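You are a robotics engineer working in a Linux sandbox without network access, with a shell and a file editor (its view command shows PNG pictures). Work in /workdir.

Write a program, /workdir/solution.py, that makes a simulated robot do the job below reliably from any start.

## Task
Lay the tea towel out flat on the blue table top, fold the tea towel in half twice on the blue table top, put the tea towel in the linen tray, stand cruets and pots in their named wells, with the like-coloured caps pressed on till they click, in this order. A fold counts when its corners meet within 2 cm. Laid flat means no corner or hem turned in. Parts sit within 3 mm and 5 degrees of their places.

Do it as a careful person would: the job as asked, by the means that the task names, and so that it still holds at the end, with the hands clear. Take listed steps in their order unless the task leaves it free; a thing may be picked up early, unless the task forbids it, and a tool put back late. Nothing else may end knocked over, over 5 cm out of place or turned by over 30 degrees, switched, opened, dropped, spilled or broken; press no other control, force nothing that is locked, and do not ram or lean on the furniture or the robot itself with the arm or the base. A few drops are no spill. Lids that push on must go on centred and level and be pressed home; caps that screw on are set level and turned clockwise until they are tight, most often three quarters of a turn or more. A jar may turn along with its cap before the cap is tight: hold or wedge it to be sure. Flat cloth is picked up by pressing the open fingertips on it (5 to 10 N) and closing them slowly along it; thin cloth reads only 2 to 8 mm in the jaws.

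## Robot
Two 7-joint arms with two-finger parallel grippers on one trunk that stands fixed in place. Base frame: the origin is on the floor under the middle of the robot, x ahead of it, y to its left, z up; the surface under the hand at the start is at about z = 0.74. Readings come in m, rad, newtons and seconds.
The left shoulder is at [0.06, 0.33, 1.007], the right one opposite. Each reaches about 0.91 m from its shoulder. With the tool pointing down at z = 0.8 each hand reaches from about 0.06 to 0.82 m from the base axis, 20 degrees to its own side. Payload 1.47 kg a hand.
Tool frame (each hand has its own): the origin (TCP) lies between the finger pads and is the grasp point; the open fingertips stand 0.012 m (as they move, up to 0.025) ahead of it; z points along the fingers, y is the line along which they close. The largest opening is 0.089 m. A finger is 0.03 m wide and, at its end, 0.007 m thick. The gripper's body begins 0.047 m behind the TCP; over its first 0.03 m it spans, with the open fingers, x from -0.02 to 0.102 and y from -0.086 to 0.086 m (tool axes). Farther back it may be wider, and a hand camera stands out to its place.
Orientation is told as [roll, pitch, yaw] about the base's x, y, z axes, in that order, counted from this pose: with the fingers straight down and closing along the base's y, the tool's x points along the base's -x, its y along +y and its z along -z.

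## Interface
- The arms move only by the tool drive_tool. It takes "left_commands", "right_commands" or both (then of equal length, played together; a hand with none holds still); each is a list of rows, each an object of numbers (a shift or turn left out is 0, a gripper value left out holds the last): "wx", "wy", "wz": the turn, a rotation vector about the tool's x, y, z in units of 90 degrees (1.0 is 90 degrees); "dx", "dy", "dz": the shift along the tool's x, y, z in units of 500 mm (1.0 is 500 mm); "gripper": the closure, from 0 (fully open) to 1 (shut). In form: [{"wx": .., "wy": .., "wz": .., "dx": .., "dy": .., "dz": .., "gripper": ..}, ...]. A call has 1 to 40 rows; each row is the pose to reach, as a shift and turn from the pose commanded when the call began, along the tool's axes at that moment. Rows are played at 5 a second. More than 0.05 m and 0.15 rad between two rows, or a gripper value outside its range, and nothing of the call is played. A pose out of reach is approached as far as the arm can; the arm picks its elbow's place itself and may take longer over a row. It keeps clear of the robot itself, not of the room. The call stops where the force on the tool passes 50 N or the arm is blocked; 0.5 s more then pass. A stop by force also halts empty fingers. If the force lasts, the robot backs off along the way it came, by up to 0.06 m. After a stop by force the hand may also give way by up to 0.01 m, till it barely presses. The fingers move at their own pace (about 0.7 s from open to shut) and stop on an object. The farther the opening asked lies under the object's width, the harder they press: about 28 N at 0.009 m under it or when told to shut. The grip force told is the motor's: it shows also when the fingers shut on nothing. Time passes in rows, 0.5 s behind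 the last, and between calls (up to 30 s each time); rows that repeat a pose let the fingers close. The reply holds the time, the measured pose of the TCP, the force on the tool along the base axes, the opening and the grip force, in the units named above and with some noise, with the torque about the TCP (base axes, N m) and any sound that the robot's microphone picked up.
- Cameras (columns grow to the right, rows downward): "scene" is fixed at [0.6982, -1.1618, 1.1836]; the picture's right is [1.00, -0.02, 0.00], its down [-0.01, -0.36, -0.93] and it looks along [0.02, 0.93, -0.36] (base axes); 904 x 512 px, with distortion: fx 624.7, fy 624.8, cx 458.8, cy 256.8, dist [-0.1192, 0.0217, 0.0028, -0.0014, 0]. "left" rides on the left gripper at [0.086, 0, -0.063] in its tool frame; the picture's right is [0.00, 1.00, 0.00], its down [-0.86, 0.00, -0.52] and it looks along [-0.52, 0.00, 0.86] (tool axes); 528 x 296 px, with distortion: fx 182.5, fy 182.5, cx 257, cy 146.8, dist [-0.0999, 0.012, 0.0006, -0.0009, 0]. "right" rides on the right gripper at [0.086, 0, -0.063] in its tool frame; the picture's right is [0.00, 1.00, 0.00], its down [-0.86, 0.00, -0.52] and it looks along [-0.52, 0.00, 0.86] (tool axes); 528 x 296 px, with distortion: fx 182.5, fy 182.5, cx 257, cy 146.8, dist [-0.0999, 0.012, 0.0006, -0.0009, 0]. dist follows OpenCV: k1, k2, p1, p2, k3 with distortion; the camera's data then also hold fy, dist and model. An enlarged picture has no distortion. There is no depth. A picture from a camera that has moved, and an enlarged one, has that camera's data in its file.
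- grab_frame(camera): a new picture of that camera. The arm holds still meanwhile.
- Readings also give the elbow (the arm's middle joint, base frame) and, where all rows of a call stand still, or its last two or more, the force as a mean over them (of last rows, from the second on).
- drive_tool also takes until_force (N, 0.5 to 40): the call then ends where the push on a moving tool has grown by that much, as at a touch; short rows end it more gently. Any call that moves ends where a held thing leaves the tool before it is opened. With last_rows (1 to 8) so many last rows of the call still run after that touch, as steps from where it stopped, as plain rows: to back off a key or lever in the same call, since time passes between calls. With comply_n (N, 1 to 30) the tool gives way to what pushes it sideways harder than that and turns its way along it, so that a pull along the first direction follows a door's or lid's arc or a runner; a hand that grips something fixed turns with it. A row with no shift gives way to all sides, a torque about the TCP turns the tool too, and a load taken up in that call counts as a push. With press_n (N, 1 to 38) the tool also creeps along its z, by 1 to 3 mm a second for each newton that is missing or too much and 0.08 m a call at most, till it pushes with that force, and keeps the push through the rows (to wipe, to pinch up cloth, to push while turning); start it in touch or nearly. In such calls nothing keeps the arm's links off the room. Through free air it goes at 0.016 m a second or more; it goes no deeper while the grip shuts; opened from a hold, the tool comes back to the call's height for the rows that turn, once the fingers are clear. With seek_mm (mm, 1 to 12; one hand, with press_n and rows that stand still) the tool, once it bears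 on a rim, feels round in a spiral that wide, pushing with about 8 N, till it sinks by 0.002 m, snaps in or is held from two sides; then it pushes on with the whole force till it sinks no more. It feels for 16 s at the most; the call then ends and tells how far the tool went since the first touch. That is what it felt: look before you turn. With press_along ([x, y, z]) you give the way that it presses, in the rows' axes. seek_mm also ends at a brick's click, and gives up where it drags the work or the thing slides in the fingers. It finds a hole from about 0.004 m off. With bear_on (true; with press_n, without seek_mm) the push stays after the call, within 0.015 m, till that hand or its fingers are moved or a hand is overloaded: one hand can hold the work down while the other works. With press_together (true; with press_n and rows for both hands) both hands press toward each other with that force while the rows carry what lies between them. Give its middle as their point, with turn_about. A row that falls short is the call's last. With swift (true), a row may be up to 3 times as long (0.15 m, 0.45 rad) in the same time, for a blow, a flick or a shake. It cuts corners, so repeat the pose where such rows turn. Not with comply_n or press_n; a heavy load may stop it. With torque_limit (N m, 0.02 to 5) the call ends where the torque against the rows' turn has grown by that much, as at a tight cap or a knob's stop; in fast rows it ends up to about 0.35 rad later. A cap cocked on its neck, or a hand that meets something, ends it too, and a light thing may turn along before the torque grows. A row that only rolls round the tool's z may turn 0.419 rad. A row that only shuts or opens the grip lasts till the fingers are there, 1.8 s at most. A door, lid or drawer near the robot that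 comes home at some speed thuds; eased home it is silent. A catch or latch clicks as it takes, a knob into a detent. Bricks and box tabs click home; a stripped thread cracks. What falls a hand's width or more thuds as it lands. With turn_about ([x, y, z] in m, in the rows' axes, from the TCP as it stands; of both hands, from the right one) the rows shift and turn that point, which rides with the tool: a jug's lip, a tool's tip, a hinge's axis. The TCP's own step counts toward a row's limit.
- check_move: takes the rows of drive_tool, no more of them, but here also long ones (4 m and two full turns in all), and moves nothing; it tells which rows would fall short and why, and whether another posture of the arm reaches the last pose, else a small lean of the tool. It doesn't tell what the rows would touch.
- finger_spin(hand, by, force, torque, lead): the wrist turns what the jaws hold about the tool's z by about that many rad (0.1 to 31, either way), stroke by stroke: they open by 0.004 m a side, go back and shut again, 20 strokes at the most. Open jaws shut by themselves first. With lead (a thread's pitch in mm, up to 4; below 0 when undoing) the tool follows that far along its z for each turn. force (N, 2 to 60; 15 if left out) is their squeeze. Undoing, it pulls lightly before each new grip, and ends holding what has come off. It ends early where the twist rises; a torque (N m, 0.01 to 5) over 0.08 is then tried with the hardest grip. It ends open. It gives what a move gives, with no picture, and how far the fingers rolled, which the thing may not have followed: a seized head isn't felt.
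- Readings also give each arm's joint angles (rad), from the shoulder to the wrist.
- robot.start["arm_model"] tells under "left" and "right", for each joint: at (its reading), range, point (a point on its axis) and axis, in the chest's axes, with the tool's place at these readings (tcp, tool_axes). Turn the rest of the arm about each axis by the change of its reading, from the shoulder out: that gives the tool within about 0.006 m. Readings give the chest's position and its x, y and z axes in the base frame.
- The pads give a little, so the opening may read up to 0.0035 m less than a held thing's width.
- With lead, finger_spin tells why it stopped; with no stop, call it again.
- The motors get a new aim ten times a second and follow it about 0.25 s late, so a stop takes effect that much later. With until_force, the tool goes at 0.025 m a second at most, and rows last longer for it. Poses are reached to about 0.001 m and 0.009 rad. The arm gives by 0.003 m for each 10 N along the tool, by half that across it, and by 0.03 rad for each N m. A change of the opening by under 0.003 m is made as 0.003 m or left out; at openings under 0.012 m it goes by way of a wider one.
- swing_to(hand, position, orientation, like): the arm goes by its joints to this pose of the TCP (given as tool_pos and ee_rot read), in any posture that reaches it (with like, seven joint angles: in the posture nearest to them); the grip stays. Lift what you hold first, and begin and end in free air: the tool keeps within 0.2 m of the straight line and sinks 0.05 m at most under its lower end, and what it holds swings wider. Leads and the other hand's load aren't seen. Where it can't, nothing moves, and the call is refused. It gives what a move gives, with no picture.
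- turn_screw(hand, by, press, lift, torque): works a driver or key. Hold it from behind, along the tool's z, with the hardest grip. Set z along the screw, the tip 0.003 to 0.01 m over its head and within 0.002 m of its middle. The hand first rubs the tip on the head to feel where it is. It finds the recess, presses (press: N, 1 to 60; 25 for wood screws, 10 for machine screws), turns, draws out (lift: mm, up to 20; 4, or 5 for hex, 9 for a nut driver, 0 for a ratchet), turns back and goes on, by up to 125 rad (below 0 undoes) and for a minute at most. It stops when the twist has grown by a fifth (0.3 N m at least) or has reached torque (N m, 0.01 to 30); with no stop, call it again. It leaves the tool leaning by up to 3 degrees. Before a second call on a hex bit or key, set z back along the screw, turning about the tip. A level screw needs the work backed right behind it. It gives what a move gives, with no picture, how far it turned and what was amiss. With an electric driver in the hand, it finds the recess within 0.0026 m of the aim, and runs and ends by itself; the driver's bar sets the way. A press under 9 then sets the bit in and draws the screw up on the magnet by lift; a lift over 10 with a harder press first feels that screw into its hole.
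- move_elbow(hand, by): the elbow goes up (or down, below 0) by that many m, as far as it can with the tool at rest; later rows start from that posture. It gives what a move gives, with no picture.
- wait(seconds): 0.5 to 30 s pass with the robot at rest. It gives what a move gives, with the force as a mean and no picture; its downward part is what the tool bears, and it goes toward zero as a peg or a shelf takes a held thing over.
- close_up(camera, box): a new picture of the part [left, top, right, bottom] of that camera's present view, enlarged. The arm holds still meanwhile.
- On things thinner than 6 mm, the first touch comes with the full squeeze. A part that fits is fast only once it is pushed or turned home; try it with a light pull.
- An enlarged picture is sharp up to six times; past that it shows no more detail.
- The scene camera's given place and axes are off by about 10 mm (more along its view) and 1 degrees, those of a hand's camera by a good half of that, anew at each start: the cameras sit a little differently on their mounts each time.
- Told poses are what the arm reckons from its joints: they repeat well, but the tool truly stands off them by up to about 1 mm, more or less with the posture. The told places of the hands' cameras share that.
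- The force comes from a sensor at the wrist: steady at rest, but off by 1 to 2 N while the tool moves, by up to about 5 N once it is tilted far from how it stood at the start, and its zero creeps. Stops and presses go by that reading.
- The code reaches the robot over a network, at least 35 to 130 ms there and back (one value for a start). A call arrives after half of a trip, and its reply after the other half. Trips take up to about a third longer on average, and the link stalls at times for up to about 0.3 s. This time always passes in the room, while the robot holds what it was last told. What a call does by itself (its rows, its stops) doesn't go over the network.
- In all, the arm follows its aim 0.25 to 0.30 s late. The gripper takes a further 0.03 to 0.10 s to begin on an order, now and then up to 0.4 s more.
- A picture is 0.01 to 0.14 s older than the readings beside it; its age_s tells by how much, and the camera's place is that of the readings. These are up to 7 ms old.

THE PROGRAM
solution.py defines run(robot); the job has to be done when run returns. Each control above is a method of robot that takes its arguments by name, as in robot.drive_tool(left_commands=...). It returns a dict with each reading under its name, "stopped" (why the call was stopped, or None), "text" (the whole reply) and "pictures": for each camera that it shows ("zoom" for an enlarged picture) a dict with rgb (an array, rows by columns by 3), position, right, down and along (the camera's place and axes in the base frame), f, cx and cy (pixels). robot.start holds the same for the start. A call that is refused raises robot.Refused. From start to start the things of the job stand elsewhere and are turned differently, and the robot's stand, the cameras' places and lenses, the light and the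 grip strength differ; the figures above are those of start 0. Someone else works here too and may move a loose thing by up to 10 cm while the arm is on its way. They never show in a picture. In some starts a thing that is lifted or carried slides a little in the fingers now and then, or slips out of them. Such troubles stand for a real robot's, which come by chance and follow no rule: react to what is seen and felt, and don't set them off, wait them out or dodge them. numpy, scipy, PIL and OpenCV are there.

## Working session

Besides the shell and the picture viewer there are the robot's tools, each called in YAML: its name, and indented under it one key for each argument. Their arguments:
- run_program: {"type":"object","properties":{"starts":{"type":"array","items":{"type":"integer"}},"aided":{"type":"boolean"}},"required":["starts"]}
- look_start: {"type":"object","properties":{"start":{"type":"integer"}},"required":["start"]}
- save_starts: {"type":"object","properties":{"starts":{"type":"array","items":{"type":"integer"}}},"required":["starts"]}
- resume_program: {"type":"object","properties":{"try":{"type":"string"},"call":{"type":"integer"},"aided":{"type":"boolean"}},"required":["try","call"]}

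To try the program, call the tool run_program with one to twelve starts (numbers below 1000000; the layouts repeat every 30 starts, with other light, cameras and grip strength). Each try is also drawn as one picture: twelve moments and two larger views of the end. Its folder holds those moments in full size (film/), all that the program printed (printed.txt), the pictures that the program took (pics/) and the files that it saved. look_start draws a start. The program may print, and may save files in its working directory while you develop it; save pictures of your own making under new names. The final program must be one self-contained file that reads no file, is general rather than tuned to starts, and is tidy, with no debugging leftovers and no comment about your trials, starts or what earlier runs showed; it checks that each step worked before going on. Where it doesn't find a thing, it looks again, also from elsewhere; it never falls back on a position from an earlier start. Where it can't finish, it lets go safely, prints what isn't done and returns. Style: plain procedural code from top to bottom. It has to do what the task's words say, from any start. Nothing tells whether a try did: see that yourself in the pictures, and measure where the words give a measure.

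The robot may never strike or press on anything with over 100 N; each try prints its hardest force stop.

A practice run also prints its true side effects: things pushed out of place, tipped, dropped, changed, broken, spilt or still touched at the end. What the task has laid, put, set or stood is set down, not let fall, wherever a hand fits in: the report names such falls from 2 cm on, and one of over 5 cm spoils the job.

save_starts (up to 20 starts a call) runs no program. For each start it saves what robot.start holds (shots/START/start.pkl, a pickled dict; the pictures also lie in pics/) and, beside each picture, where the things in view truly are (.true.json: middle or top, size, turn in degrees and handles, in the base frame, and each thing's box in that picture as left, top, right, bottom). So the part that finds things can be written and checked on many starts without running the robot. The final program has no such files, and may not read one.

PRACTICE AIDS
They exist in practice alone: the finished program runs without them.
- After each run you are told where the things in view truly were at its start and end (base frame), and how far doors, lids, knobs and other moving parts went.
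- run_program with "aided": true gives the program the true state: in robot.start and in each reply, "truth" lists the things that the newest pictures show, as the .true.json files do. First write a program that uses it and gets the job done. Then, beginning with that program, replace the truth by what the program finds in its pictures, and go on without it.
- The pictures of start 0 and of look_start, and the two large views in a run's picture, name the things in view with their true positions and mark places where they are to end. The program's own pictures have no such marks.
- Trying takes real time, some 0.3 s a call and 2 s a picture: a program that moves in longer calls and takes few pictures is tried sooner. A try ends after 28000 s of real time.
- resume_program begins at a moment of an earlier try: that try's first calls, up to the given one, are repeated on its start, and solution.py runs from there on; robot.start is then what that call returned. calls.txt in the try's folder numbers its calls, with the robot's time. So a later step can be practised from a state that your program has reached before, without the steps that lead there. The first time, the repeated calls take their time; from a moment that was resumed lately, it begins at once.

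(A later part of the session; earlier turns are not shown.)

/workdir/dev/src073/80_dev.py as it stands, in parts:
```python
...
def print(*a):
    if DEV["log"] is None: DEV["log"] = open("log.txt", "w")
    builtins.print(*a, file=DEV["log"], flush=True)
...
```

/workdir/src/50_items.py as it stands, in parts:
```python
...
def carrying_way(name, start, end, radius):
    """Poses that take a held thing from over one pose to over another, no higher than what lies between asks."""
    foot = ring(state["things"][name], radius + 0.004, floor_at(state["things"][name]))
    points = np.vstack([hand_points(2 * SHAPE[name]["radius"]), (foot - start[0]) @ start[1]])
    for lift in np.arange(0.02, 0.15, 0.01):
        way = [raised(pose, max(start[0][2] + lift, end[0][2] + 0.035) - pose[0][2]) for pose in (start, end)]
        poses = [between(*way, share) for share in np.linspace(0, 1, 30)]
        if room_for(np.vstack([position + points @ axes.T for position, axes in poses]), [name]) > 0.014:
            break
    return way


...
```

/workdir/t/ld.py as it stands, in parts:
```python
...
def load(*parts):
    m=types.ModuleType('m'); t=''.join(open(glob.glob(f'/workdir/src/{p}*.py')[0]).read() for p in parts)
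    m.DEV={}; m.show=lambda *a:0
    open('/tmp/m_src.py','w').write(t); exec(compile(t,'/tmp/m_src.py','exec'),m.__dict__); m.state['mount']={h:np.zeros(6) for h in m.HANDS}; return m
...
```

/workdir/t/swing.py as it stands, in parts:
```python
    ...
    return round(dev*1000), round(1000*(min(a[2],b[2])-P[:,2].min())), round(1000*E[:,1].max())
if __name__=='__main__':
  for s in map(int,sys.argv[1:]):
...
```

run_program:
  starts: [200,201,202,203,204,205,206,207,208,209,210,211]

```text
start 200: the program ran to its end; ended at 841 s after 404 calls; force stops 0; side effects: none; picture: runs/073_start200/film.png
truly, at the start (base frame, m): tea towel middle [0.481, -0.008, 0.76], its own corners [[0.604, -0.033, 0.741], [0.529, 0.022, 0.741], [0.341, -0.067, 0.768], [0.437, 0.007, 0.774]], 20% lying open; blue table top top [0.58, 0.05, 0.74], turned 90.0 degrees; linen tray top [0.544, 0.336, 0.745], turned 165.0 degrees; wooden cruet stand middle [0.664, -0.324, 0.752], turned -177.0 degrees; oil cruet middle [0.476, -0.439, 0.791], turned -9.0 degrees; vinegar cruet middle [0.396, -0.304, 0.791], turned 22.0 degrees; salt pot middle [0.378, -0.374, 0.77], turned 32.0 degrees; pepper pot middle [0.426, -0.191, 0.77], turned 157.0 degrees; green cruet cap middle [0.271, -0.314, 0.75], turned -163.0 degrees; purple cruet cap middle [0.419, -0.124, 0.75], turned 74.0 degrees; linen tray middle [0.544, 0.336, 0.765], turned 165.0 degrees
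truly, at the end (base frame, m): tea towel middle [0.547, 0.352, 0.748], its own corners [[0.682, 0.379, 0.746], [0.677, 0.374, 0.751], [0.679, 0.387, 0.751], [0.682, 0.381, 0.748]], 26% lying open; blue table top top [0.58, 0.05, 0.74], turned 90.0 degrees; linen tray top [0.544, 0.336, 0.745], turned 165.0 degrees; wooden cruet stand middle [0.662, -0.316, 0.752], turned 180.0 degrees; oil cruet middle [0.696, -0.355, 0.798], turned 12.0 degrees; vinegar cruet middle [0.628, -0.355, 0.798], turned 22.0 degrees; salt pot middle [0.696, -0.285, 0.777], turned 34.0 degrees; pepper pot middle [0.629, -0.286, 0.777], turned 142.0 degrees; green cruet cap middle [0.696, -0.355, 0.847], turned 73.0 degrees; purple cruet cap middle [0.628, -0.355, 0.847], turned 75.0 degrees; red thumb nut middle [0.37, -0.59, 0.748], turned 90.0 degrees; red thumb nut middle [0.46, -0.59, 0.748], turned 90.0 degrees; linen tray middle [0.544, 0.336, 0.765], turned 165.0 degrees; silver trough middle [0.35, -0.653, 0.748], turned -90.0 degrees; silver trough middle [0.35, -0.719, 0.748], turned -90.0 degrees; silver trough middle [0.53, -0.653, 0.748], turned -90.0 degrees
Trying again: the green cap is not in the fingers.
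The job is done.

start 201: the program ran to its end; ended at 743 s after 361 calls; force stops 0; side effects: none; picture: runs/073_start201/film.png
truly, at the start (base frame, m): tea towel middle [0.455, 0.072, 0.759], its own corners [[0.586, 0.038, 0.743], [0.511, 0.107, 0.741], [0.305, 0.014, 0.744], [0.415, 0.072, 0.763]], 21% lying open; blue table top top [0.63, 0.1, 0.74], turned 90.0 degrees; linen tray top [0.6, 0.485, 0.745], turned -179.0 degrees; wooden cruet stand middle [0.702, -0.251, 0.752], turned -154.0 degrees; oil cruet middle [0.546, -0.331, 0.791], turned -75.0 degrees; vinegar cruet middle [0.489, -0.047, 0.791], turned -66.0 degrees; salt pot middle [0.426, -0.166, 0.77], turned -129.0 degrees; pepper pot middle [0.395, -0.406, 0.77], turned 90.0 degrees; green cruet cap middle [0.41, -0.078, 0.75], turned 101.0 degrees; purple cruet cap middle [0.418, -0.288, 0.75], turned 23.0 degrees; silver trough middle [0.4, -0.603, 0.748], turned -90.0 degrees; silver trough middle [0.4, -0.669, 0.748], turned -90.0 degrees; red thumb nut middle [0.42, -0.54, 0.748], turned 90.0 degrees; silver trough middle [0.4, -0.735, 0.748], turned -90.0 degrees; red thumb nut middle [0.51, -0.54, 0.748], turned 90.0 degrees; silver trough middle [0.58, -0.603, 0.748], turned -90.0 degrees
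truly, at the end (base frame, m): tea towel middle [0.596, 0.499, 0.748], its own corners [[0.715, 0.567, 0.748], [0.715, 0.571, 0.749], [0.715, 0.558, 0.753], [0.715, 0.568, 0.746]], 26% lying open; blue table top top [0.63, 0.1, 0.74], turned 90.0 degrees; linen tray top [0.6, 0.485, 0.745], turned -179.0 degrees; wooden cruet stand middle [0.701, -0.252, 0.752], turned -154.0 degrees; oil cruet middle [0.748, -0.273, 0.798], turned -76.0 degrees; vinegar cruet middle [0.689, -0.303, 0.798], turned -102.0 degrees; salt pot middle [0.717, -0.21, 0.777], turned -144.0 degrees; pepper pot middle [0.659, -0.239, 0.777], turned 120.0 degrees; green cruet cap middle [0.748, -0.273, 0.847], turned 53.0 degrees; purple cruet cap middle [0.689, -0.303, 0.847], turned 16.0 degrees; red thumb nut middle [0.42, -0.54, 0.748], turned 90.0 degrees; silver trough middle [0.4, -0.603, 0.748], turned -90.0 degrees; red thumb nut middle [0.51, -0.54, 0.748], turned 90.0 degrees; silver trough middle [0.4, -0.669, 0.748], turned -90.0 degrees; silver trough middle [0.4, -0.735, 0.748], turned -90.0 degrees; silver trough middle [0.58, -0.603, 0.748], turned -90.0 degrees
The job is done.

start 202: the program ran to its end; ended at 756 s after 377 calls; force stops 0; side effects: none; picture: runs/073_start202/film.png
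truly, at the start (base frame, m): tea towel middle [0.563, 0.129, 0.761], its own corners [[0.696, 0.099, 0.741], [0.614, 0.171, 0.741], [0.474, 0.062, 0.745], [0.511, 0.127, 0.761]], 20% lying open; blue table top top [0.68, 0.1, 0.74], turned 90.0 degrees; linen tray top [0.659, 0.414, 0.745], turned 164.0 degrees; wooden cruet stand middle [0.708, -0.262, 0.752], turned -57.0 degrees; oil cruet middle [0.495, -0.323, 0.791], turned 3.0 degrees; vinegar cruet middle [0.404, -0.207, 0.791], turned 127.0 degrees; salt pot middle [0.633, -0.089, 0.77], turned -23.0 degrees; pepper pot middle [0.479, -0.076, 0.77], turned -29.0 degrees; green cruet cap middle [0.509, -0.403, 0.75], turned -27.0 degrees; purple cruet cap middle [0.432, -0.396, 0.75], turned -70.0 degrees
truly, at the end (base frame, m): tea towel middle [0.661, 0.432, 0.748], its own corners [[0.796, 0.462, 0.748], [0.794, 0.463, 0.749], [0.79, 0.449, 0.754], [0.795, 0.462, 0.746]], 27% lying open; blue table top top [0.68, 0.1, 0.74], turned 90.0 degrees; linen tray top [0.659, 0.414, 0.745], turned 164.0 degrees; wooden cruet stand middle [0.709, -0.262, 0.752], turned -57.0 degrees; oil cruet middle [0.723, -0.213, 0.798], turned -12.0 degrees; vinegar cruet middle [0.759, -0.267, 0.798], turned 112.0 degrees; salt pot middle [0.665, -0.25, 0.777], turned -69.0 degrees; pepper pot middle [0.702, -0.306, 0.777], turned -58.0 degrees; green cruet cap middle [0.723, -0.213, 0.847], turned 2.0 degrees; purple cruet cap middle [0.759, -0.267, 0.847], turned -53.0 degrees; red thumb nut middle [0.47, -0.54, 0.748], turned 90.0 degrees; silver trough middle [0.45, -0.603, 0.748], turned -90.0 degrees; silver trough middle [0.45, -0.669, 0.748], turned -90.0 degrees; red thumb nut middle [0.56, -0.54, 0.748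], turned 90.0 degrees; silver trough middle [0.45, -0.735, 0.748], turned -90.0 degrees
The job is done.

start 203: the program ran to its end; ended at 1368 s after 653 calls; force stops 0; side effects: none; picture: runs/073_start203/film.png
truly, at the start (base frame, m): tea towel middle [0.519, 0.037, 0.757], its own corners [[0.651, 0.076, 0.741], [0.547, 0.075, 0.741], [0.436, -0.086, 0.744], [0.467, -0.079, 0.741]], 23% lying open; blue table top top [0.68, 0.05, 0.74], turned 90.0 degrees; linen tray top [0.667, 0.317, 0.745], turned 163.0 degrees; wooden cruet stand middle [0.776, -0.298, 0.752], turned -91.0 degrees; oil cruet middle [0.66, -0.171, 0.791], turned 121.0 degrees; vinegar cruet middle [0.392, -0.151, 0.791], turned -75.0 degrees; salt pot middle [0.437, -0.319, 0.77], turned 45.0 degrees; pepper pot middle [0.539, -0.151, 0.77], turned 167.0 degrees; green cruet cap middle [0.493, -0.213, 0.75], turned 54.0 degrees; purple cruet cap middle [0.63, -0.419, 0.75], turned -62.0 degrees; silver trough middle [0.45, -0.653, 0.748], turned -90.0 degrees; red thumb nut middle [0.47, -0.59, 0.748], turned 90.0 degrees; silver trough middle [0.45, -0.719, 0.748], turned -90.0 degrees; silver trough middle [0.45, -0.785, 0.748], turned -90.0 degrees; red thumb nut middle [0.56, -0.59, 0.748], turned 90.0 degrees; linen tray middle [0.667, 0.317, 0.765], turned 163.0 degrees
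truly, at the end (base frame, m): tea towel middle [0.676, 0.331, 0.749], its own corners [[0.81, 0.36, 0.746], [0.807, 0.347, 0.756], [0.811, 0.358, 0.748], [0.813, 0.348, 0.75]], 26% lying open; blue table top top [0.68, 0.05, 0.74], turned 90.0 degrees; linen tray top [0.667, 0.317, 0.745], turned 163.0 degrees; wooden cruet stand middle [0.776, -0.298, 0.752], turned -91.0 degrees; oil cruet middle [0.817, -0.266, 0.798], turned 104.0 degrees; vinegar cruet middle [0.816, -0.332, 0.798], turned -59.0 degrees; salt pot middle [0.747, -0.264, 0.777], turned 44.0 degrees; pepper pot middle [0.745, -0.331, 0.777], turned 151.0 degrees; green cruet cap middle [0.817, -0.266, 0.847], turned 53.0 degrees; purple cruet cap middle [0.816, -0.332, 0.847], turned -47.0 degrees; red thumb nut middle [0.47, -0.59, 0.748], turned 90.0 degrees; silver trough middle [0.45, -0.653, 0.748], turned -90.0 degrees; red thumb nut middle [0.56, -0.59, 0.748], turned 90.0 degrees; silver trough middle [0.45, -0.719, 0.748], turned -90.0 degrees; linen tray middle [0.667, 0.317, 0.765], turned 163.0 degrees
The towel is not done: the corners of the first fold do not meet.
The towel is not done: the corners of the first fold do not meet.
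The job is done.

start 204: the program ran to its end; ended at 681 s after 336 calls; force stops 0; side effects: none; picture: runs/073_start204/film.png
truly, at the start (base frame, m): tea towel middle [0.613, -0.078, 0.758], its own corners [[0.738, -0.064, 0.741], [0.654, -0.026, 0.741], [0.498, -0.196, 0.745], [0.556, -0.089, 0.764]], 24% lying open; linen tray top [0.678, 0.289, 0.745], turned 168.0 degrees; wooden cruet stand middle [0.796, -0.339, 0.752], turned 105.0 degrees; oil cruet middle [0.561, -0.253, 0.791], turned -154.0 degrees; vinegar cruet middle [0.521, -0.37, 0.791], turned 42.0 degrees; salt pot middle [0.613, -0.373, 0.77], turned -172.0 degrees; pepper pot middle [0.615, -0.506, 0.77], turned 160.0 degrees; green cruet cap middle [0.429, -0.4, 0.75], turned -22.0 degrees; purple cruet cap middle [0.505, -0.542, 0.75], turned 135.0 degrees; linen tray middle [0.678, 0.289, 0.765], turned 168.0 degrees; red thumb nut middle [0.52, -0.69, 0.748], turned 90.0 degrees
truly, at the end (base frame, m): tea towel middle [0.675, 0.299, 0.749], its own corners [[0.805, 0.346, 0.747], [0.802, 0.334, 0.752], [0.804, 0.342, 0.751], [0.804, 0.343, 0.749]], 26% lying open; blue table top top [0.73, -0.05, 0.74], turned 90.0 degrees; linen tray top [0.678, 0.289, 0.745], turned 168.0 degrees; wooden cruet stand middle [0.796, -0.338, 0.752], turned 105.0 degrees; oil cruet middle [0.765, -0.38, 0.798], turned -171.0 degrees; vinegar cruet middle [0.748, -0.317, 0.798], turned 12.0 degrees; salt pot middle [0.834, -0.362, 0.777], turned -167.0 degrees; pepper pot middle [0.817, -0.298, 0.777], turned -174.0 degrees; green cruet cap middle [0.765, -0.38, 0.847], turned -11.0 degrees; purple cruet cap middle [0.748, -0.317, 0.847], turned 165.0 degrees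; red thumb nut middle [0.52, -0.69, 0.748], turned 90.0 degrees; linen tray middle [0.678, 0.289, 0.765], turned 168.0 degrees
Trying again: the salt pot is not in the fingers.
The job is done.

start 205: the program ran to its end; ended at 1481 s after 729 calls; force stops 0; side effects: none; picture: runs/073_start205/film.png
truly, at the start (base frame, m): tea towel middle [0.505, -0.035, 0.76], its own corners [[0.629, -0.033, 0.741], [0.555, 0.022, 0.741], [0.374, -0.125, 0.754], [0.417, -0.101, 0.741]], 22% lying open; blue table top top [0.63, 0.0, 0.74], turned 90.0 degrees; linen tray top [0.581, 0.363, 0.745], turned -172.0 degrees; wooden cruet stand middle [0.789, -0.238, 0.752], turned -64.0 degrees; oil cruet middle [0.507, -0.404, 0.791], turned 84.0 degrees; vinegar cruet middle [0.371, -0.24, 0.791], turned -102.0 degrees; salt pot middle [0.514, -0.333, 0.77], turned -21.0 degrees; pepper pot middle [0.327, -0.307, 0.77], turned -56.0 degrees; green cruet cap middle [0.46, -0.258, 0.75], turned -65.0 degrees; purple cruet cap middle [0.305, -0.452, 0.75], turned -31.0 degrees; red thumb nut middle [0.51, -0.64, 0.748], turned 90.0 degrees; red thumb nut middle [0.42, -0.64, 0.748], turned 90.0 degrees
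truly, at the end (base frame, m): tea towel middle [0.576, 0.375, 0.749], its own corners [[0.683, 0.459, 0.752], [0.691, 0.45, 0.752], [0.691, 0.454, 0.746], [0.685, 0.443, 0.754]], 27% lying open; blue table top top [0.63, 0.0, 0.74], turned 90.0 degrees; linen tray top [0.581, 0.363, 0.745], turned -172.0 degrees; wooden cruet stand middle [0.784, -0.23, 0.752], turned -65.0 degrees; oil cruet middle [0.806, -0.183, 0.798], turned 73.0 degrees; vinegar cruet middle [0.833, -0.243, 0.798], turned -122.0 degrees; salt pot middle [0.744, -0.213, 0.777], turned 52.0 degrees; pepper pot middle [0.772, -0.272, 0.777], turned 15.0 degrees; green cruet cap middle [0.806, -0.183, 0.847], turned -62.0 degrees; purple cruet cap middle [0.833, -0.243, 0.847], turned -12.0 degrees; red thumb nut middle [0.42, -0.64, 0.748], turned 90.0 degrees; linen tray middle [0.581, 0.363, 0.765], turned -172.0 degrees; red thumb nut middle [0.51, -0.64, 0.748], turned 90.0 degrees; silver trough middle [0.4, -0.703, 0.748], turned -90.0 degrees
The towel is not done: the corners of the first fold do not meet.
The towel is not done: the towel's opposite corners were not found.
Trying again: stopped in row 19 (right hand): the held thing left the tool; the commanded pose is now the measured one.
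The job is done.

start 206: the program ran to its end; ended at 734 s after 383 calls; force stops 0; side effects: none; picture: runs/073_start206/film.png
truly, at the start (base frame, m): tea towel middle [0.519, -0.026, 0.761], its own corners [[0.641, 0.004, 0.741], [0.551, 0.04, 0.741], [0.452, -0.136, 0.747], [0.424, -0.086, 0.771]], 22% lying open; blue table top top [0.63, 0.05, 0.74], turned 90.0 degrees; linen tray top [0.535, 0.305, 0.745], turned 165.0 degrees; wooden cruet stand middle [0.534, -0.344, 0.752], turned -2.0 degrees; oil cruet middle [0.499, -0.14, 0.791], turned 92.0 degrees; vinegar cruet middle [0.421, -0.274, 0.791], turned 26.0 degrees; salt pot middle [0.378, -0.358, 0.77], turned 165.0 degrees; pepper pot middle [0.375, -0.207, 0.77], turned 173.0 degrees; green cruet cap middle [0.337, -0.454, 0.75], turned 142.0 degrees; purple cruet cap middle [0.321, -0.371, 0.75], turned -49.0 degrees; linen tray middle [0.535, 0.305, 0.765], turned 165.0 degrees
truly, at the end (base frame, m): tea towel middle [0.539, 0.308, 0.749], its own corners [[0.672, 0.34, 0.747], [0.672, 0.339, 0.748], [0.671, 0.333, 0.756], [0.671, 0.344, 0.746]], 26% lying open; blue table top top [0.63, 0.05, 0.74], turned 90.0 degrees; linen tray top [0.535, 0.305, 0.745], turned 165.0 degrees; wooden cruet stand middle [0.533, -0.343, 0.752], turned -2.0 degrees; oil cruet middle [0.501, -0.301, 0.798], turned 59.0 degrees; vinegar cruet middle [0.567, -0.304, 0.798], turned 10.0 degrees; salt pot middle [0.499, -0.371, 0.777], turned 165.0 degrees; pepper pot middle [0.565, -0.373, 0.777], turned 173.0 degrees; green cruet cap middle [0.501, -0.301, 0.847], turned 167.0 degrees; purple cruet cap middle [0.567, -0.304, 0.847], turned 53.0 degrees; red thumb nut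 middle [0.42, -0.59, 0.748], turned 90.0 degrees; linen tray middle [0.535, 0.305, 0.765], turned 165.0 degrees; silver trough middle [0.4, -0.653, 0.748], turned -90.0 degrees; red thumb nut middle [0.51, -0.59, 0.748], turned 90.0 degrees; silver trough middle [0.4, -0.719, 0.748], turned -90.0 degrees
The job is done.

start 207: the program ran to its end; ended at 756 s after 402 calls; force stops 0; side effects: none; picture: runs/073_start207/film.png
truly, at the start (base frame, m): tea towel middle [0.609, -0.082, 0.76], its own corners [[0.723, -0.102, 0.741], [0.666, -0.044, 0.741], [0.466, -0.146, 0.741], [0.567, -0.072, 0.764]], 19% lying open; linen tray top [0.64, 0.244, 0.745], turned 178.0 degrees; wooden cruet stand middle [0.793, -0.418, 0.752], turned 49.0 degrees; oil cruet middle [0.44, -0.237, 0.791], turned -4.0 degrees; vinegar cruet middle [0.623, -0.373, 0.791], turned 75.0 degrees; salt pot middle [0.583, -0.448, 0.77], turned -157.0 degrees; pepper pot middle [0.545, -0.546, 0.77], turned 84.0 degrees; green cruet cap middle [0.599, -0.277, 0.75], turned 14.0 degrees; purple cruet cap middle [0.543, -0.331, 0.75], turned 99.0 degrees; linen tray middle [0.64, 0.244, 0.765], turned 178.0 degrees
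truly, at the end (base frame, m): tea towel middle [0.634, 0.261, 0.748], its own corners [[0.759, 0.315, 0.748], [0.759, 0.319, 0.75], [0.759, 0.305, 0.751], [0.757, 0.319, 0.746]], 26% lying open; blue table top top [0.73, -0.05, 0.74], turned 90.0 degrees; linen tray top [0.64, 0.244, 0.745], turned 178.0 degrees; wooden cruet stand middle [0.792, -0.418, 0.752], turned 49.0 degrees; oil cruet middle [0.74, -0.416, 0.798], turned -3.0 degrees; vinegar cruet middle [0.784, -0.367, 0.798], turned 77.0 degrees; salt pot middle [0.792, -0.462, 0.777], turned -142.0 degrees; pepper pot middle [0.836, -0.414, 0.777], turned 114.0 degrees; green cruet cap middle [0.74, -0.416, 0.847], turned 14.0 degrees; purple cruet cap middle [0.784, -0.367, 0.847], turned 101.0 degrees; linen tray middle [0.64, 0.244, 0.765], turned 178.0 degrees; red thumb nut middle [0.52, -0.69, 0.748], turned 90.0 degrees
Trying again: the pepper pot is not in the fingers.
The job is done.

start 208: the program ran to its end; ended at 726 s after 350 calls; force stops 0; side effects: none; picture: runs/073_start208/film.png
truly, at the start (base frame, m): tea towel middle [0.453, -0.033, 0.761], its own corners [[0.578, -0.064, 0.741], [0.508, -0.005, 0.741], [0.299, -0.095, 0.753], [0.427, 0.027, 0.758]], 21% lying open; blue table top top [0.63, 0.0, 0.74], turned 90.0 degrees; linen tray top [0.53, 0.306, 0.745], turned 178.0 degrees; wooden cruet stand middle [0.71, -0.312, 0.752], turned -157.0 degrees; oil cruet middle [0.453, -0.492, 0.791], turned -61.0 degrees; vinegar cruet middle [0.409, -0.227, 0.791], turned -92.0 degrees; salt pot middle [0.506, -0.299, 0.77], turned 107.0 degrees; pepper pot middle [0.444, -0.414, 0.77], turned -141.0 degrees; green cruet cap middle [0.359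, -0.333, 0.75], turned 171.0 degrees; purple cruet cap middle [0.577, -0.125, 0.75], turned -175.0 degrees; linen tray middle [0.53, 0.306, 0.765], turned 178.0 degrees
truly, at the end (base frame, m): tea towel middle [0.533, 0.319, 0.748], its own corners [[0.656, 0.379, 0.747], [0.653, 0.369, 0.753], [0.653, 0.382, 0.75], [0.659, 0.377, 0.751]], 26% lying open; blue table top top [0.63, 0.0, 0.74], turned 90.0 degrees; linen tray top [0.53, 0.306, 0.745], turned 178.0 degrees; wooden cruet stand middle [0.71, -0.311, 0.752], turned -157.0 degrees; oil cruet middle [0.757, -0.334, 0.798], turned -33.0 degrees; vinegar cruet middle [0.695, -0.361, 0.798], turned -108.0 degrees; salt pot middle [0.728, -0.27, 0.777], turned 107.0 degrees; pepper pot middle [0.667, -0.296, 0.777], turned -58.0 degrees; green cruet cap middle [0.757, -0.334, 0.847], turned 169.0 degrees; purple cruet cap middle [0.695, -0.361, 0.847], turned 168.0 degrees; linen tray middle [0.53, 0.306, 0.765], turned 178.0 degrees; red thumb nut middle [0.42, -0.64, 0.748], turned 90.0 degrees; red thumb nut middle [0.51, -0.64, 0.748], turned 90.0 degrees; silver trough middle [0.4, -0.703, 0.748], turned -90.0 degrees
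The job is done.

start 209: the program ran to its end; ended at 2570 s after 1198 calls; force stops 0; side effects: none; picture: runs/073_start209/film.png
truly, at the start (base frame, m): tea towel middle [0.499, -0.068, 0.76], its own corners [[0.609, -0.026, 0.741], [0.517, -0.001, 0.741], [0.415, -0.192, 0.765], [0.416, -0.183, 0.749]], 21% lying open; blue table top top [0.68, -0.05, 0.74], turned 90.0 degrees; linen tray top [0.559, 0.203, 0.745], turned -152.0 degrees; wooden cruet stand middle [0.765, -0.285, 0.752], turned 178.0 degrees; oil cruet middle [0.47, -0.18, 0.791], turned 179.0 degrees; vinegar cruet middle [0.453, -0.252, 0.791], turned -74.0 degrees; salt pot middle [0.437, -0.474, 0.77], turned 144.0 degrees; pepper pot middle [0.421, -0.571, 0.77], turned -100.0 degrees; green cruet cap middle [0.604, -0.396, 0.75], turned 166.0 degrees; purple cruet cap middle [0.62, -0.281, 0.75], turned 101.0 degrees; linen tray middle [0.559, 0.203, 0.765], turned -152.0 degrees; red thumb nut middle [0.47, -0.69, 0.748], turned 90.0 degrees; silver trough middle [0.45, -0.753, 0.748], turned -90.0 degrees; silver trough middle [0.45, -0.819, 0.748], turned -90.0 degrees; silver trough middle [0.45, -0.885, 0.748], turned -90.0 degrees
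truly, at the end (base frame, m): tea towel middle [0.546, 0.253, 0.749], its own corners [[0.644, 0.342, 0.76], [0.647, 0.349, 0.746], [0.647, 0.347, 0.748], [0.634, 0.325, 0.75]], 26% lying open; blue table top top [0.68, -0.05, 0.74], turned 90.0 degrees; linen tray top [0.548, 0.238, 0.745], turned -163.0 degrees; wooden cruet stand middle [0.765, -0.285, 0.752], turned 178.0 degrees; oil cruet middle [0.797, -0.326, 0.798], turned 166.0 degrees; vinegar cruet middle [0.73, -0.325, 0.798], turned -104.0 degrees; salt pot middle [0.798, -0.256, 0.777], turned 160.0 degrees; pepper pot middle [0.732, -0.254, 0.777], turned -70.0 degrees; green cruet cap middle [0.797, -0.326, 0.847], turned 167.0 degrees; purple cruet cap middle [0.73, -0.325, 0.847], turned 74.0 degrees; linen tray middle [0.548, 0.238, 0.765], turned -163.0 degrees; red thumb nut middle [0.47, -0.69, 0.748], turned 90.0 degrees; silver trough middle [0.45, -0.753, 0.748], turned -90.0 degrees; red thumb nut middle [0.56, -0.69, 0.748], turned 90.0 degrees
The towel is not done: the towel's opposite corners were not found.
The towel is not done: the corners of the first fold do not meet.
The towel is not done: the towel does not lie flat.
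The towel is not done: a corner of the towel is turned in.
The towel is not done: the towel does not lie flat.
The towel is not done: the corners of the first fold do not meet.
The towel is not done: the towel does not lie flat.
The job is done.

start 210: the program ran to its end; ended at 663 s after 331 calls; force stops 0; side effects: none; picture: runs/073_start210/film.png
truly, at the start (base frame, m): tea towel middle [0.587, -0.026, 0.761], its own corners [[0.717, -0.022, 0.742], [0.633, 0.023, 0.741], [0.48, -0.128, 0.743], [0.536, -0.037, 0.765]], 20% lying open; blue table top top [0.73, -0.05, 0.74], turned 90.0 degrees; linen tray top [0.635, 0.284, 0.745], turned -169.0 degrees; wooden cruet stand middle [0.7, -0.28, 0.752], turned -64.0 degrees; oil cruet middle [0.447, -0.491, 0.791], turned -36.0 degrees; vinegar cruet middle [0.532, -0.456, 0.791], turned 26.0 degrees; salt pot middle [0.447, -0.415, 0.77], turned 53.0 degrees; pepper pot middle [0.502, -0.56, 0.77], turned 71.0 degrees; green cruet cap middle [0.485, -0.32, 0.75], turned 74.0 degrees; purple cruet cap middle [0.532, -0.201, 0.75], turned -57.0 degrees; red thumb nut middle [0.52, -0.69, 0.748], turned 90.0 degrees; red thumb nut middle [0.61, -0.69, 0.748], turned 90.0 degrees; silver trough middle [0.5, -0.753, 0.748], turned -90.0 degrees
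truly, at the end (base frame, m): tea towel middle [0.626, 0.296, 0.748], its own corners [[0.729, 0.387, 0.746], [0.73, 0.375, 0.751], [0.728, 0.39, 0.748], [0.731, 0.385, 0.747]], 26% lying open; blue table top top [0.73, -0.05, 0.74], turned 90.0 degrees; linen tray top [0.635, 0.284, 0.745], turned -169.0 degrees; wooden cruet stand middle [0.701, -0.28, 0.752], turned -64.0 degrees; oil cruet middle [0.723, -0.233, 0.798], turned -36.0 degrees; vinegar cruet middle [0.75, -0.293, 0.798], turned 41.0 degrees; salt pot middle [0.659, -0.263, 0.777], turned 68.0 degrees; pepper pot middle [0.688, -0.322, 0.777], turned 101.0 degrees; green cruet cap middle [0.723, -0.233, 0.847], turned 90.0 degrees; purple cruet cap middle [0.75, -0.293, 0.847], turned -75.0 degrees; linen tray middle [0.635, 0.284, 0.765], turned -169.0 degrees; red thumb nut middle [0.52, -0.69, 0.748], turned 90.0 degrees
The job is done.

start 211: the program ran to its end; ended at 655 s after 328 calls; force stops 0; side effects: none; picture: runs/073_start211/film.png
truly, at the start (base frame, m): tea towel middle [0.617, 0.092, 0.762], its own corners [[0.741, 0.092, 0.742], [0.657, 0.135, 0.741], [0.49, 0.009, 0.776], [0.575, 0.096, 0.78]], 18% lying open; blue table top top [0.73, 0.05, 0.74], turned 90.0 degrees; linen tray top [0.691, 0.447, 0.745], turned 178.0 degrees; wooden cruet stand middle [0.772, -0.218, 0.752], turned 111.0 degrees; oil cruet middle [0.485, -0.371, 0.791], turned -9.0 degrees; vinegar cruet middle [0.595, -0.367, 0.791], turned -153.0 degrees; salt pot middle [0.779, -0.397, 0.77], turned 6.0 degrees; pepper pot middle [0.43, -0.164, 0.77], turned 32.0 degrees; green cruet cap middle [0.505, -0.169, 0.75], turned -157.0 degrees; purple cruet cap middle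 [0.569, -0.433, 0.75], turned -77.0 degrees; silver trough middle [0.5, -0.653, 0.748], turned -90.0 degrees; silver trough middle [0.5, -0.719, 0.748], turned -90.0 degrees; red thumb nut middle [0.52, -0.59, 0.748], turned 90.0 degrees; silver trough middle [0.5, -0.785, 0.748], turned -90.0 degrees; red thumb nut middle [0.61, -0.59, 0.748], turned 90.0 degrees
truly, at the end (base frame, m): tea towel middle [0.689, 0.459, 0.748], its own corners [[0.815, 0.517, 0.748], [0.813, 0.52, 0.749], [0.812, 0.507, 0.757], [0.815, 0.517, 0.746]], 26% lying open; blue table top top [0.73, 0.05, 0.74], turned 90.0 degrees; linen tray top [0.691, 0.447, 0.745], turned 178.0 degrees; wooden cruet stand middle [0.773, -0.218, 0.752], turned 110.0 degrees; oil cruet middle [0.747, -0.263, 0.798], turned -7.0 degrees; vinegar cruet middle [0.723, -0.201, 0.798], turned 178.0 degrees; salt pot middle [0.813, -0.238, 0.777], turned 7.0 degrees; pepper pot middle [0.788, -0.177, 0.777], turned 17.0 degrees; green cruet cap middle [0.747, -0.263, 0.847], turned -168.0 degrees; purple cruet cap middle [0.723, -0.201, 0.847], turned 0.0 degrees; red thumb nut middle [0.52, -0.59, 0.748], turned 90.0 degrees; silver trough middle [0.5, -0.653, 0.748], turned -90.0 degrees; silver trough middle [0.5, -0.719, 0.748], turned -90.0 degrees; red thumb nut middle [0.61, -0.59, 0.748], turned 90.0 degrees
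Trying again: stopped in row 7 (right hand): the held thing left the tool; the commanded pose is now the measured one.
The job is done.
```

```bash
cd /workdir; for d in runs/073*; do echo $d; cat $d/printed.txt | cut -c1-200; done
```

```text
runs/073_start200
Trying again: the green cap is not in the fingers.
The job is done.
runs/073_start201
The job is done.
runs/073_start202
The job is done.
runs/073_start203
The towel is not done: the corners of the first fold do not meet.
The towel is not done: the corners of the first fold do not meet.
The job is done.
runs/073_start204
Trying again: the salt pot is not in the fingers.
The job is done.
runs/073_start205
The towel is not done: the corners of the first fold do not meet.
The towel is not done: the towel's opposite corners were not found.
Trying again: stopped in row 19 (right hand): the held thing left the tool; the commanded pose is now the measured one.
The job is done.
runs/073_start206
The job is done.
runs/073_start207
Trying again: the pepper pot is not in the fingers.
The job is done.
runs/073_start208
The job is done.
runs/073_start209
The towel is not done: the towel's opposite corners were not found.
The towel is not done: the corners of the first fold do not meet.
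The towel is not done: the towel does not lie flat.
The towel is not done: a corner of the towel is turned in.
The towel is not done: the towel does not lie flat.
The towel is not done: the corners of the first fold do not meet.
The towel is not done: the towel does not lie flat.
The job is done.
runs/073_start210
The job is done.
runs/073_start211
Trying again: stopped in row 7 (right hand): the held thing left the tool; the commanded pose is now the measured one.
The job is done.
```

```bash
cd /workdir && cat > t/judge73.py <<'EOF'
import numpy as np, itertools
E={
200:([[0.682,0.379,0.746],[0.677,0.374,0.751],[0.679,0.387,0.751],[0.682,0.381,0.748]],(0.662,-0.316,180),[(0.696,-0.355),(0.628,-0.355),(0.696,-0.285),(0.629,-0.286)]),
201:([[0.715,0.567,0.748],[0.715,0.571,0.749],[0.715,0.558,0.753],[0.715,0.568,0.746]],(0.701,-0.252,-154),[(0.748,-0.273),(0.689,-0.303),(0.717,-0.21),(0.659,-0.239)]),
202:([[0.796,0.462,0.748],[0.794,0.463,0.749],[0.79,0.449,0.754],[0.795,0.462,0.746]],(0.709,-0.262,-57),[(0.723,-0.213),(0.759,-0.267),(0.665,-0.25),(0.702,-0.306)]),
203:([[0.81,0.36,0.746],[0.807,0.347,0.756],[0.811,0.358,0.748],[0.813,0.348,0.75]],(0.776,-0.298,-91),[(0.817,-0.266),(0.816,-0.332),(0.747,-0.264),(0.745,-0.331)]),
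204:([[0.805,0.346,0.747],[0.802,0.334,0.752],[0.804,0.342,0.751],[0.804,0.343,0.749]],(0.796,-0.338,105),[(0.765,-0.38),(0.748,-0.317),(0.834,-0.362),(0.817,-0.298)]),
205:([[0.683,0.459,0.752],[0.691,0.45,0.752],[0.691,0.454,0.746],[0.685,0.443,0.754]],(0.784,-0.23,-65),[(0.806,-0.183),(0.833,-0.243),(0.744,-0.213),(0.772,-0.272)]),
206:([[0.672,0.34,0.747],[0.672,0.339,0.748],[0.671,0.333,0.756],[0.671,0.344,0.746]],(0.533,-0.343,-2),[(0.501,-0.301),(0.567,-0.304),(0.499,-0.371),(0.565,-0.373)]),
207:([[0.759,0.315,0.748],[0.759,0.319,0.75],[0.759,0.305,0.751],[0.757,0.319,0.746]],(0.792,-0.418,49),[(0.74,-0.416),(0.784,-0.367),(0.792,-0.462),(0.836,-0.414)]),
208:([[0.656,0.379,0.747],[0.653,0.369,0.753],[0.653,0.382,0.75],[0.659,0.377,0.751]],(0.71,-0.311,-157),[(0.757,-0.334),(0.695,-0.361),(0.728,-0.27),(0.667,-0.296)]),
209:([[0.644,0.342,0.76],[0.647,0.349,0.746],[0.647,0.347,0.748],[0.634,0.325,0.75]],(0.765,-0.285,178),[(0.797,-0.326),(0.73,-0.325),(0.798,-0.256),(0.732,-0.254)]),
210:([[0.729,0.387,0.746],[0.73,0.375,0.751],[0.728,0.39,0.748],[0.731,0.385,0.747]],(0.701,-0.28,-64),[(0.723,-0.233),(0.75,-0.293),(0.659,-0.263),(0.688,-0.322)]),
211:([[0.815,0.517,0.748],[0.813,0.52,0.749],[0.812,0.507,0.757],[0.815,0.517,0.746]],(0.773,-0.218,110),[(0.747,-0.263),(0.723,-0.201),(0.813,-0.238),(0.788,-0.177)])}
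for s,(c,st,th) in E.items():
    c=np.array(c); a=np.radians(st[2]); R=np.array([[np.cos(a),-np.sin(a)],[np.sin(a),np.cos(a)]])
    print(s, round(1000*max(np.linalg.norm(p-q) for p,q in itertools.combinations(c,2)),1), np.round(1000*(np.array(th)-st[:2])@R).astype(int).tolist())
EOF
python3 t/judge73.py; head -5 runs/073_start201/calls.txt | cut -c1-200; grep -c . runs/073_start201/calls.txt; grep close_up runs/073_start201/calls.txt | cut -c1-140 | sed -n 26,60p; ls runs/073_start201/pics | wc -l;  ls runs/073_start201/pics | tail -8
```

```text
200 13.2 [[-34, 39], [34, 39], [-34, -31], [33, -30]]
201 13.6 [[-33, 39], [33, 41], [-33, -31], [32, -30]]
202 16.1 [[-33, 38], [31, 39], [-34, -30], [33, -30]]
203 16.7 [[-33, 40], [33, 41], [-33, -30], [34, -30]]
204 13.3 [[-33, 41], [33, 41], [-33, -30], [33, -31]]
205 16.2 [[-33, 40], [32, 39], [-32, -29], [33, -29]]
206 14.9 [[-33, 41], [33, 40], [-33, -29], [33, -29]]
207 15.0 [[-33, 41], [33, 39], [-33, -29], [32, -31]]
208 13.3 [[-34, 40], [33, 40], [-33, -31], [34, -31]]
209 27.6 [[-33, 40], [34, 41], [-32, -30], [34, -30]]
210 15.4 [[-33, 40], [33, 38], [-34, -30], [32, -30]]
211 15.3 [[-33, 40], [33, 41], [-32, -31], [33, -28]]
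1 3.9 s swing_to
2 7.6 s swing_to
3 10.0 s drive_tool
4 10.1 s grab_frame
5 10.2 s grab_frame
361
42 45.2 s close_up
43 45.4 s close_up
50 58.7 s close_up
52 61.0 s close_up
54 64.0 s close_up
66 85.2 s close_up
68 88.3 s close_up
80 108.0 s close_up
125 198.0 s close_up
138 229.7 s close_up
155 277.2 s close_up
169 317.2 s close_up
179 347.1 s close_up
189 373.5 s close_up
196 392.8 s close_up
197 392.9 s close_up
205 411.1 s close_up
215 438.1 s close_up
226 462.8 s close_up
240 497.1 s close_up
243 502.4 s close_up
245 505.3 s close_up
247 509.5 s close_up
249 512.1 s close_up
263 539.2 s close_up
265 542.8 s close_up
267 545.8 s close_up
279 569.3 s close_up
281 572.6 s close_up
283 574.6 s close_up
294 595.2 s close_up
296 598.3 s close_up
298 600.4 s close_up
311 626.9 s close_up
313 630.5 s close_up
170
362_zoom.json
362_zoom.png
384_zoom.json
384_zoom.png
386_zoom.json
386_zoom.png
388_zoom.json
388_zoom.png
```

View /workdir/runs/073_start209/film.png

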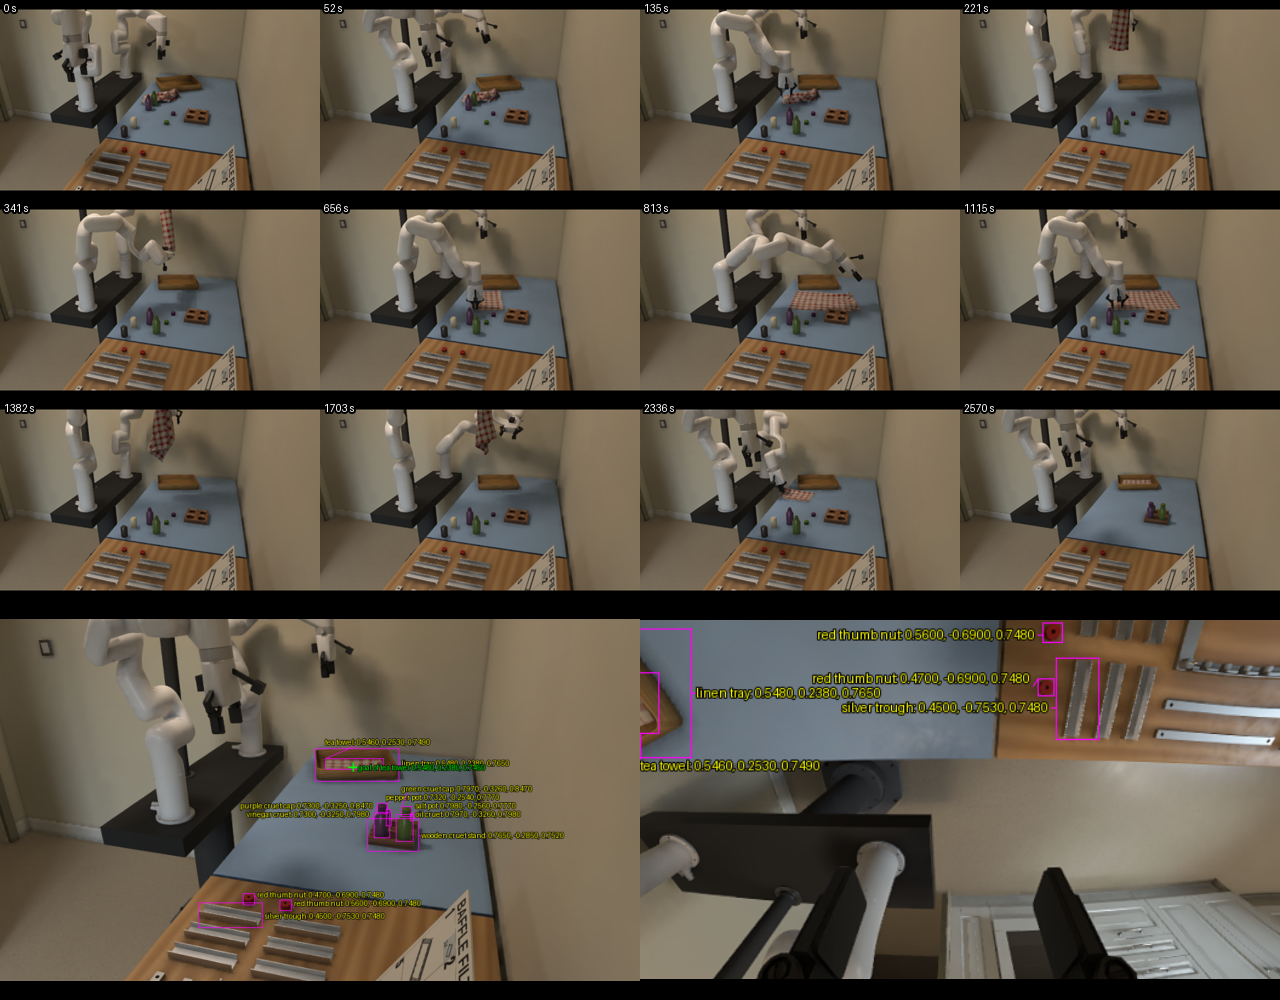

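```bash
cd /workdir && cat > t/mont73.py <<'EOF'
import json, glob, sys, cv2, numpy as np
def zooms(s, run="073"):
    out=[]
    for f in sorted(glob.glob(f"runs/{run}_start{s}/pics/*_zoom.json"), key=lambda f:int(f.split("/")[-1].split("_")[0])):
        j=json.load(open(f)); j=j.get("camera",j) if isinstance(j.get("camera"),dict) else j
        out.append((f[:-5]+".png", j))
    return out
def top(f,j,centre,rx,ry,cell=0.0015):
    im=cv2.imread(f); xs=np.arange(rx,-rx,-cell); ys=np.arange(ry,-ry,-cell)
    g=np.stack(np.meshgrid(centre[0]+xs,centre[1]+ys,[0.743],indexing="ij"),-1)[:,:,0]
    l=(g-np.array(j["position"]))@np.stack([j["right"],j["down"],j["along"]],1)
    u=(l[...,:2]/l[...,2:]*j["f"]+[j["cx"],j["cy"]]).astype(np.float32)
    return cv2.remap(im,u,None,cv2.INTER_CUBIC)
def mid(f,j):
    h,w=cv2.imread(f).shape[:2]
    d=np.array(j["along"])+np.array(j["right"])*(w/2-j["cx"])/j["f"]+np.array(j["down"])*(h/2-j["cy"])/j["f"]
    return np.array(j["position"])+d*(0.74-j["position"][2])/d[2]
def centre(f,j):
    c=mid(f,j); t=top(f,j,c,0.4,0.4,0.003).astype(float)
    m=((t[...,2]>1.45*t[...,1])&(t[...,0]>0.7*t[...,1])).astype(np.uint8)
    m=cv2.morphologyEx(cv2.morphologyEx(m,cv2.MORPH_CLOSE,np.ones((15,15))),cv2.MORPH_OPEN,np.ones((15,15)))
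    p=np.argwhere(m)
    return c[:2]+0.4-0.003*(p.min(0)+p.max(0))/2 if len(p) else c
def at(z,h): return [(f,j) for f,j in z if abs(j["position"][2]-0.74-h)<0.006]
if __name__=="__main__":
    mode=sys.argv[1]; tiles=[]
    for s in range(200,212):
        z=zooms(s)
        if mode=="flat": f,j=at(z,0.462)[-1]; t=top(f,j,centre(f,j),0.3,0.23,0.0014)
        if mode=="tray": f,j=at(z,0.45)[-1]; t=top(f,j,centre(f,j),0.19,0.15,0.0009)
        cv2.putText(t,str(s),(4,18),0,0.6,(0,255,255),2); tiles.append(t)
    cv2.imwrite(f"m73_{mode}.png",np.vstack([np.hstack(tiles[i:i+4]) for i in (0,4,8)]))
EOF
cat runs/073_start201/pics/388_zoom.json | head -c 600; echo; python3 t/mont73.py flat; python3 t/mont73.py tray
```

```text
{"position": [0.5032, -0.2873, 0.9128], "right": [-0.0049, -1.0, 0.0025], "down": [-0.8575, 0.0055, 0.5145], "along": [-0.5145, 0.0003, -0.8575], "f": 634.6, "cx": 281.5, "cy": 197.1, "age_s": 0.074}
```

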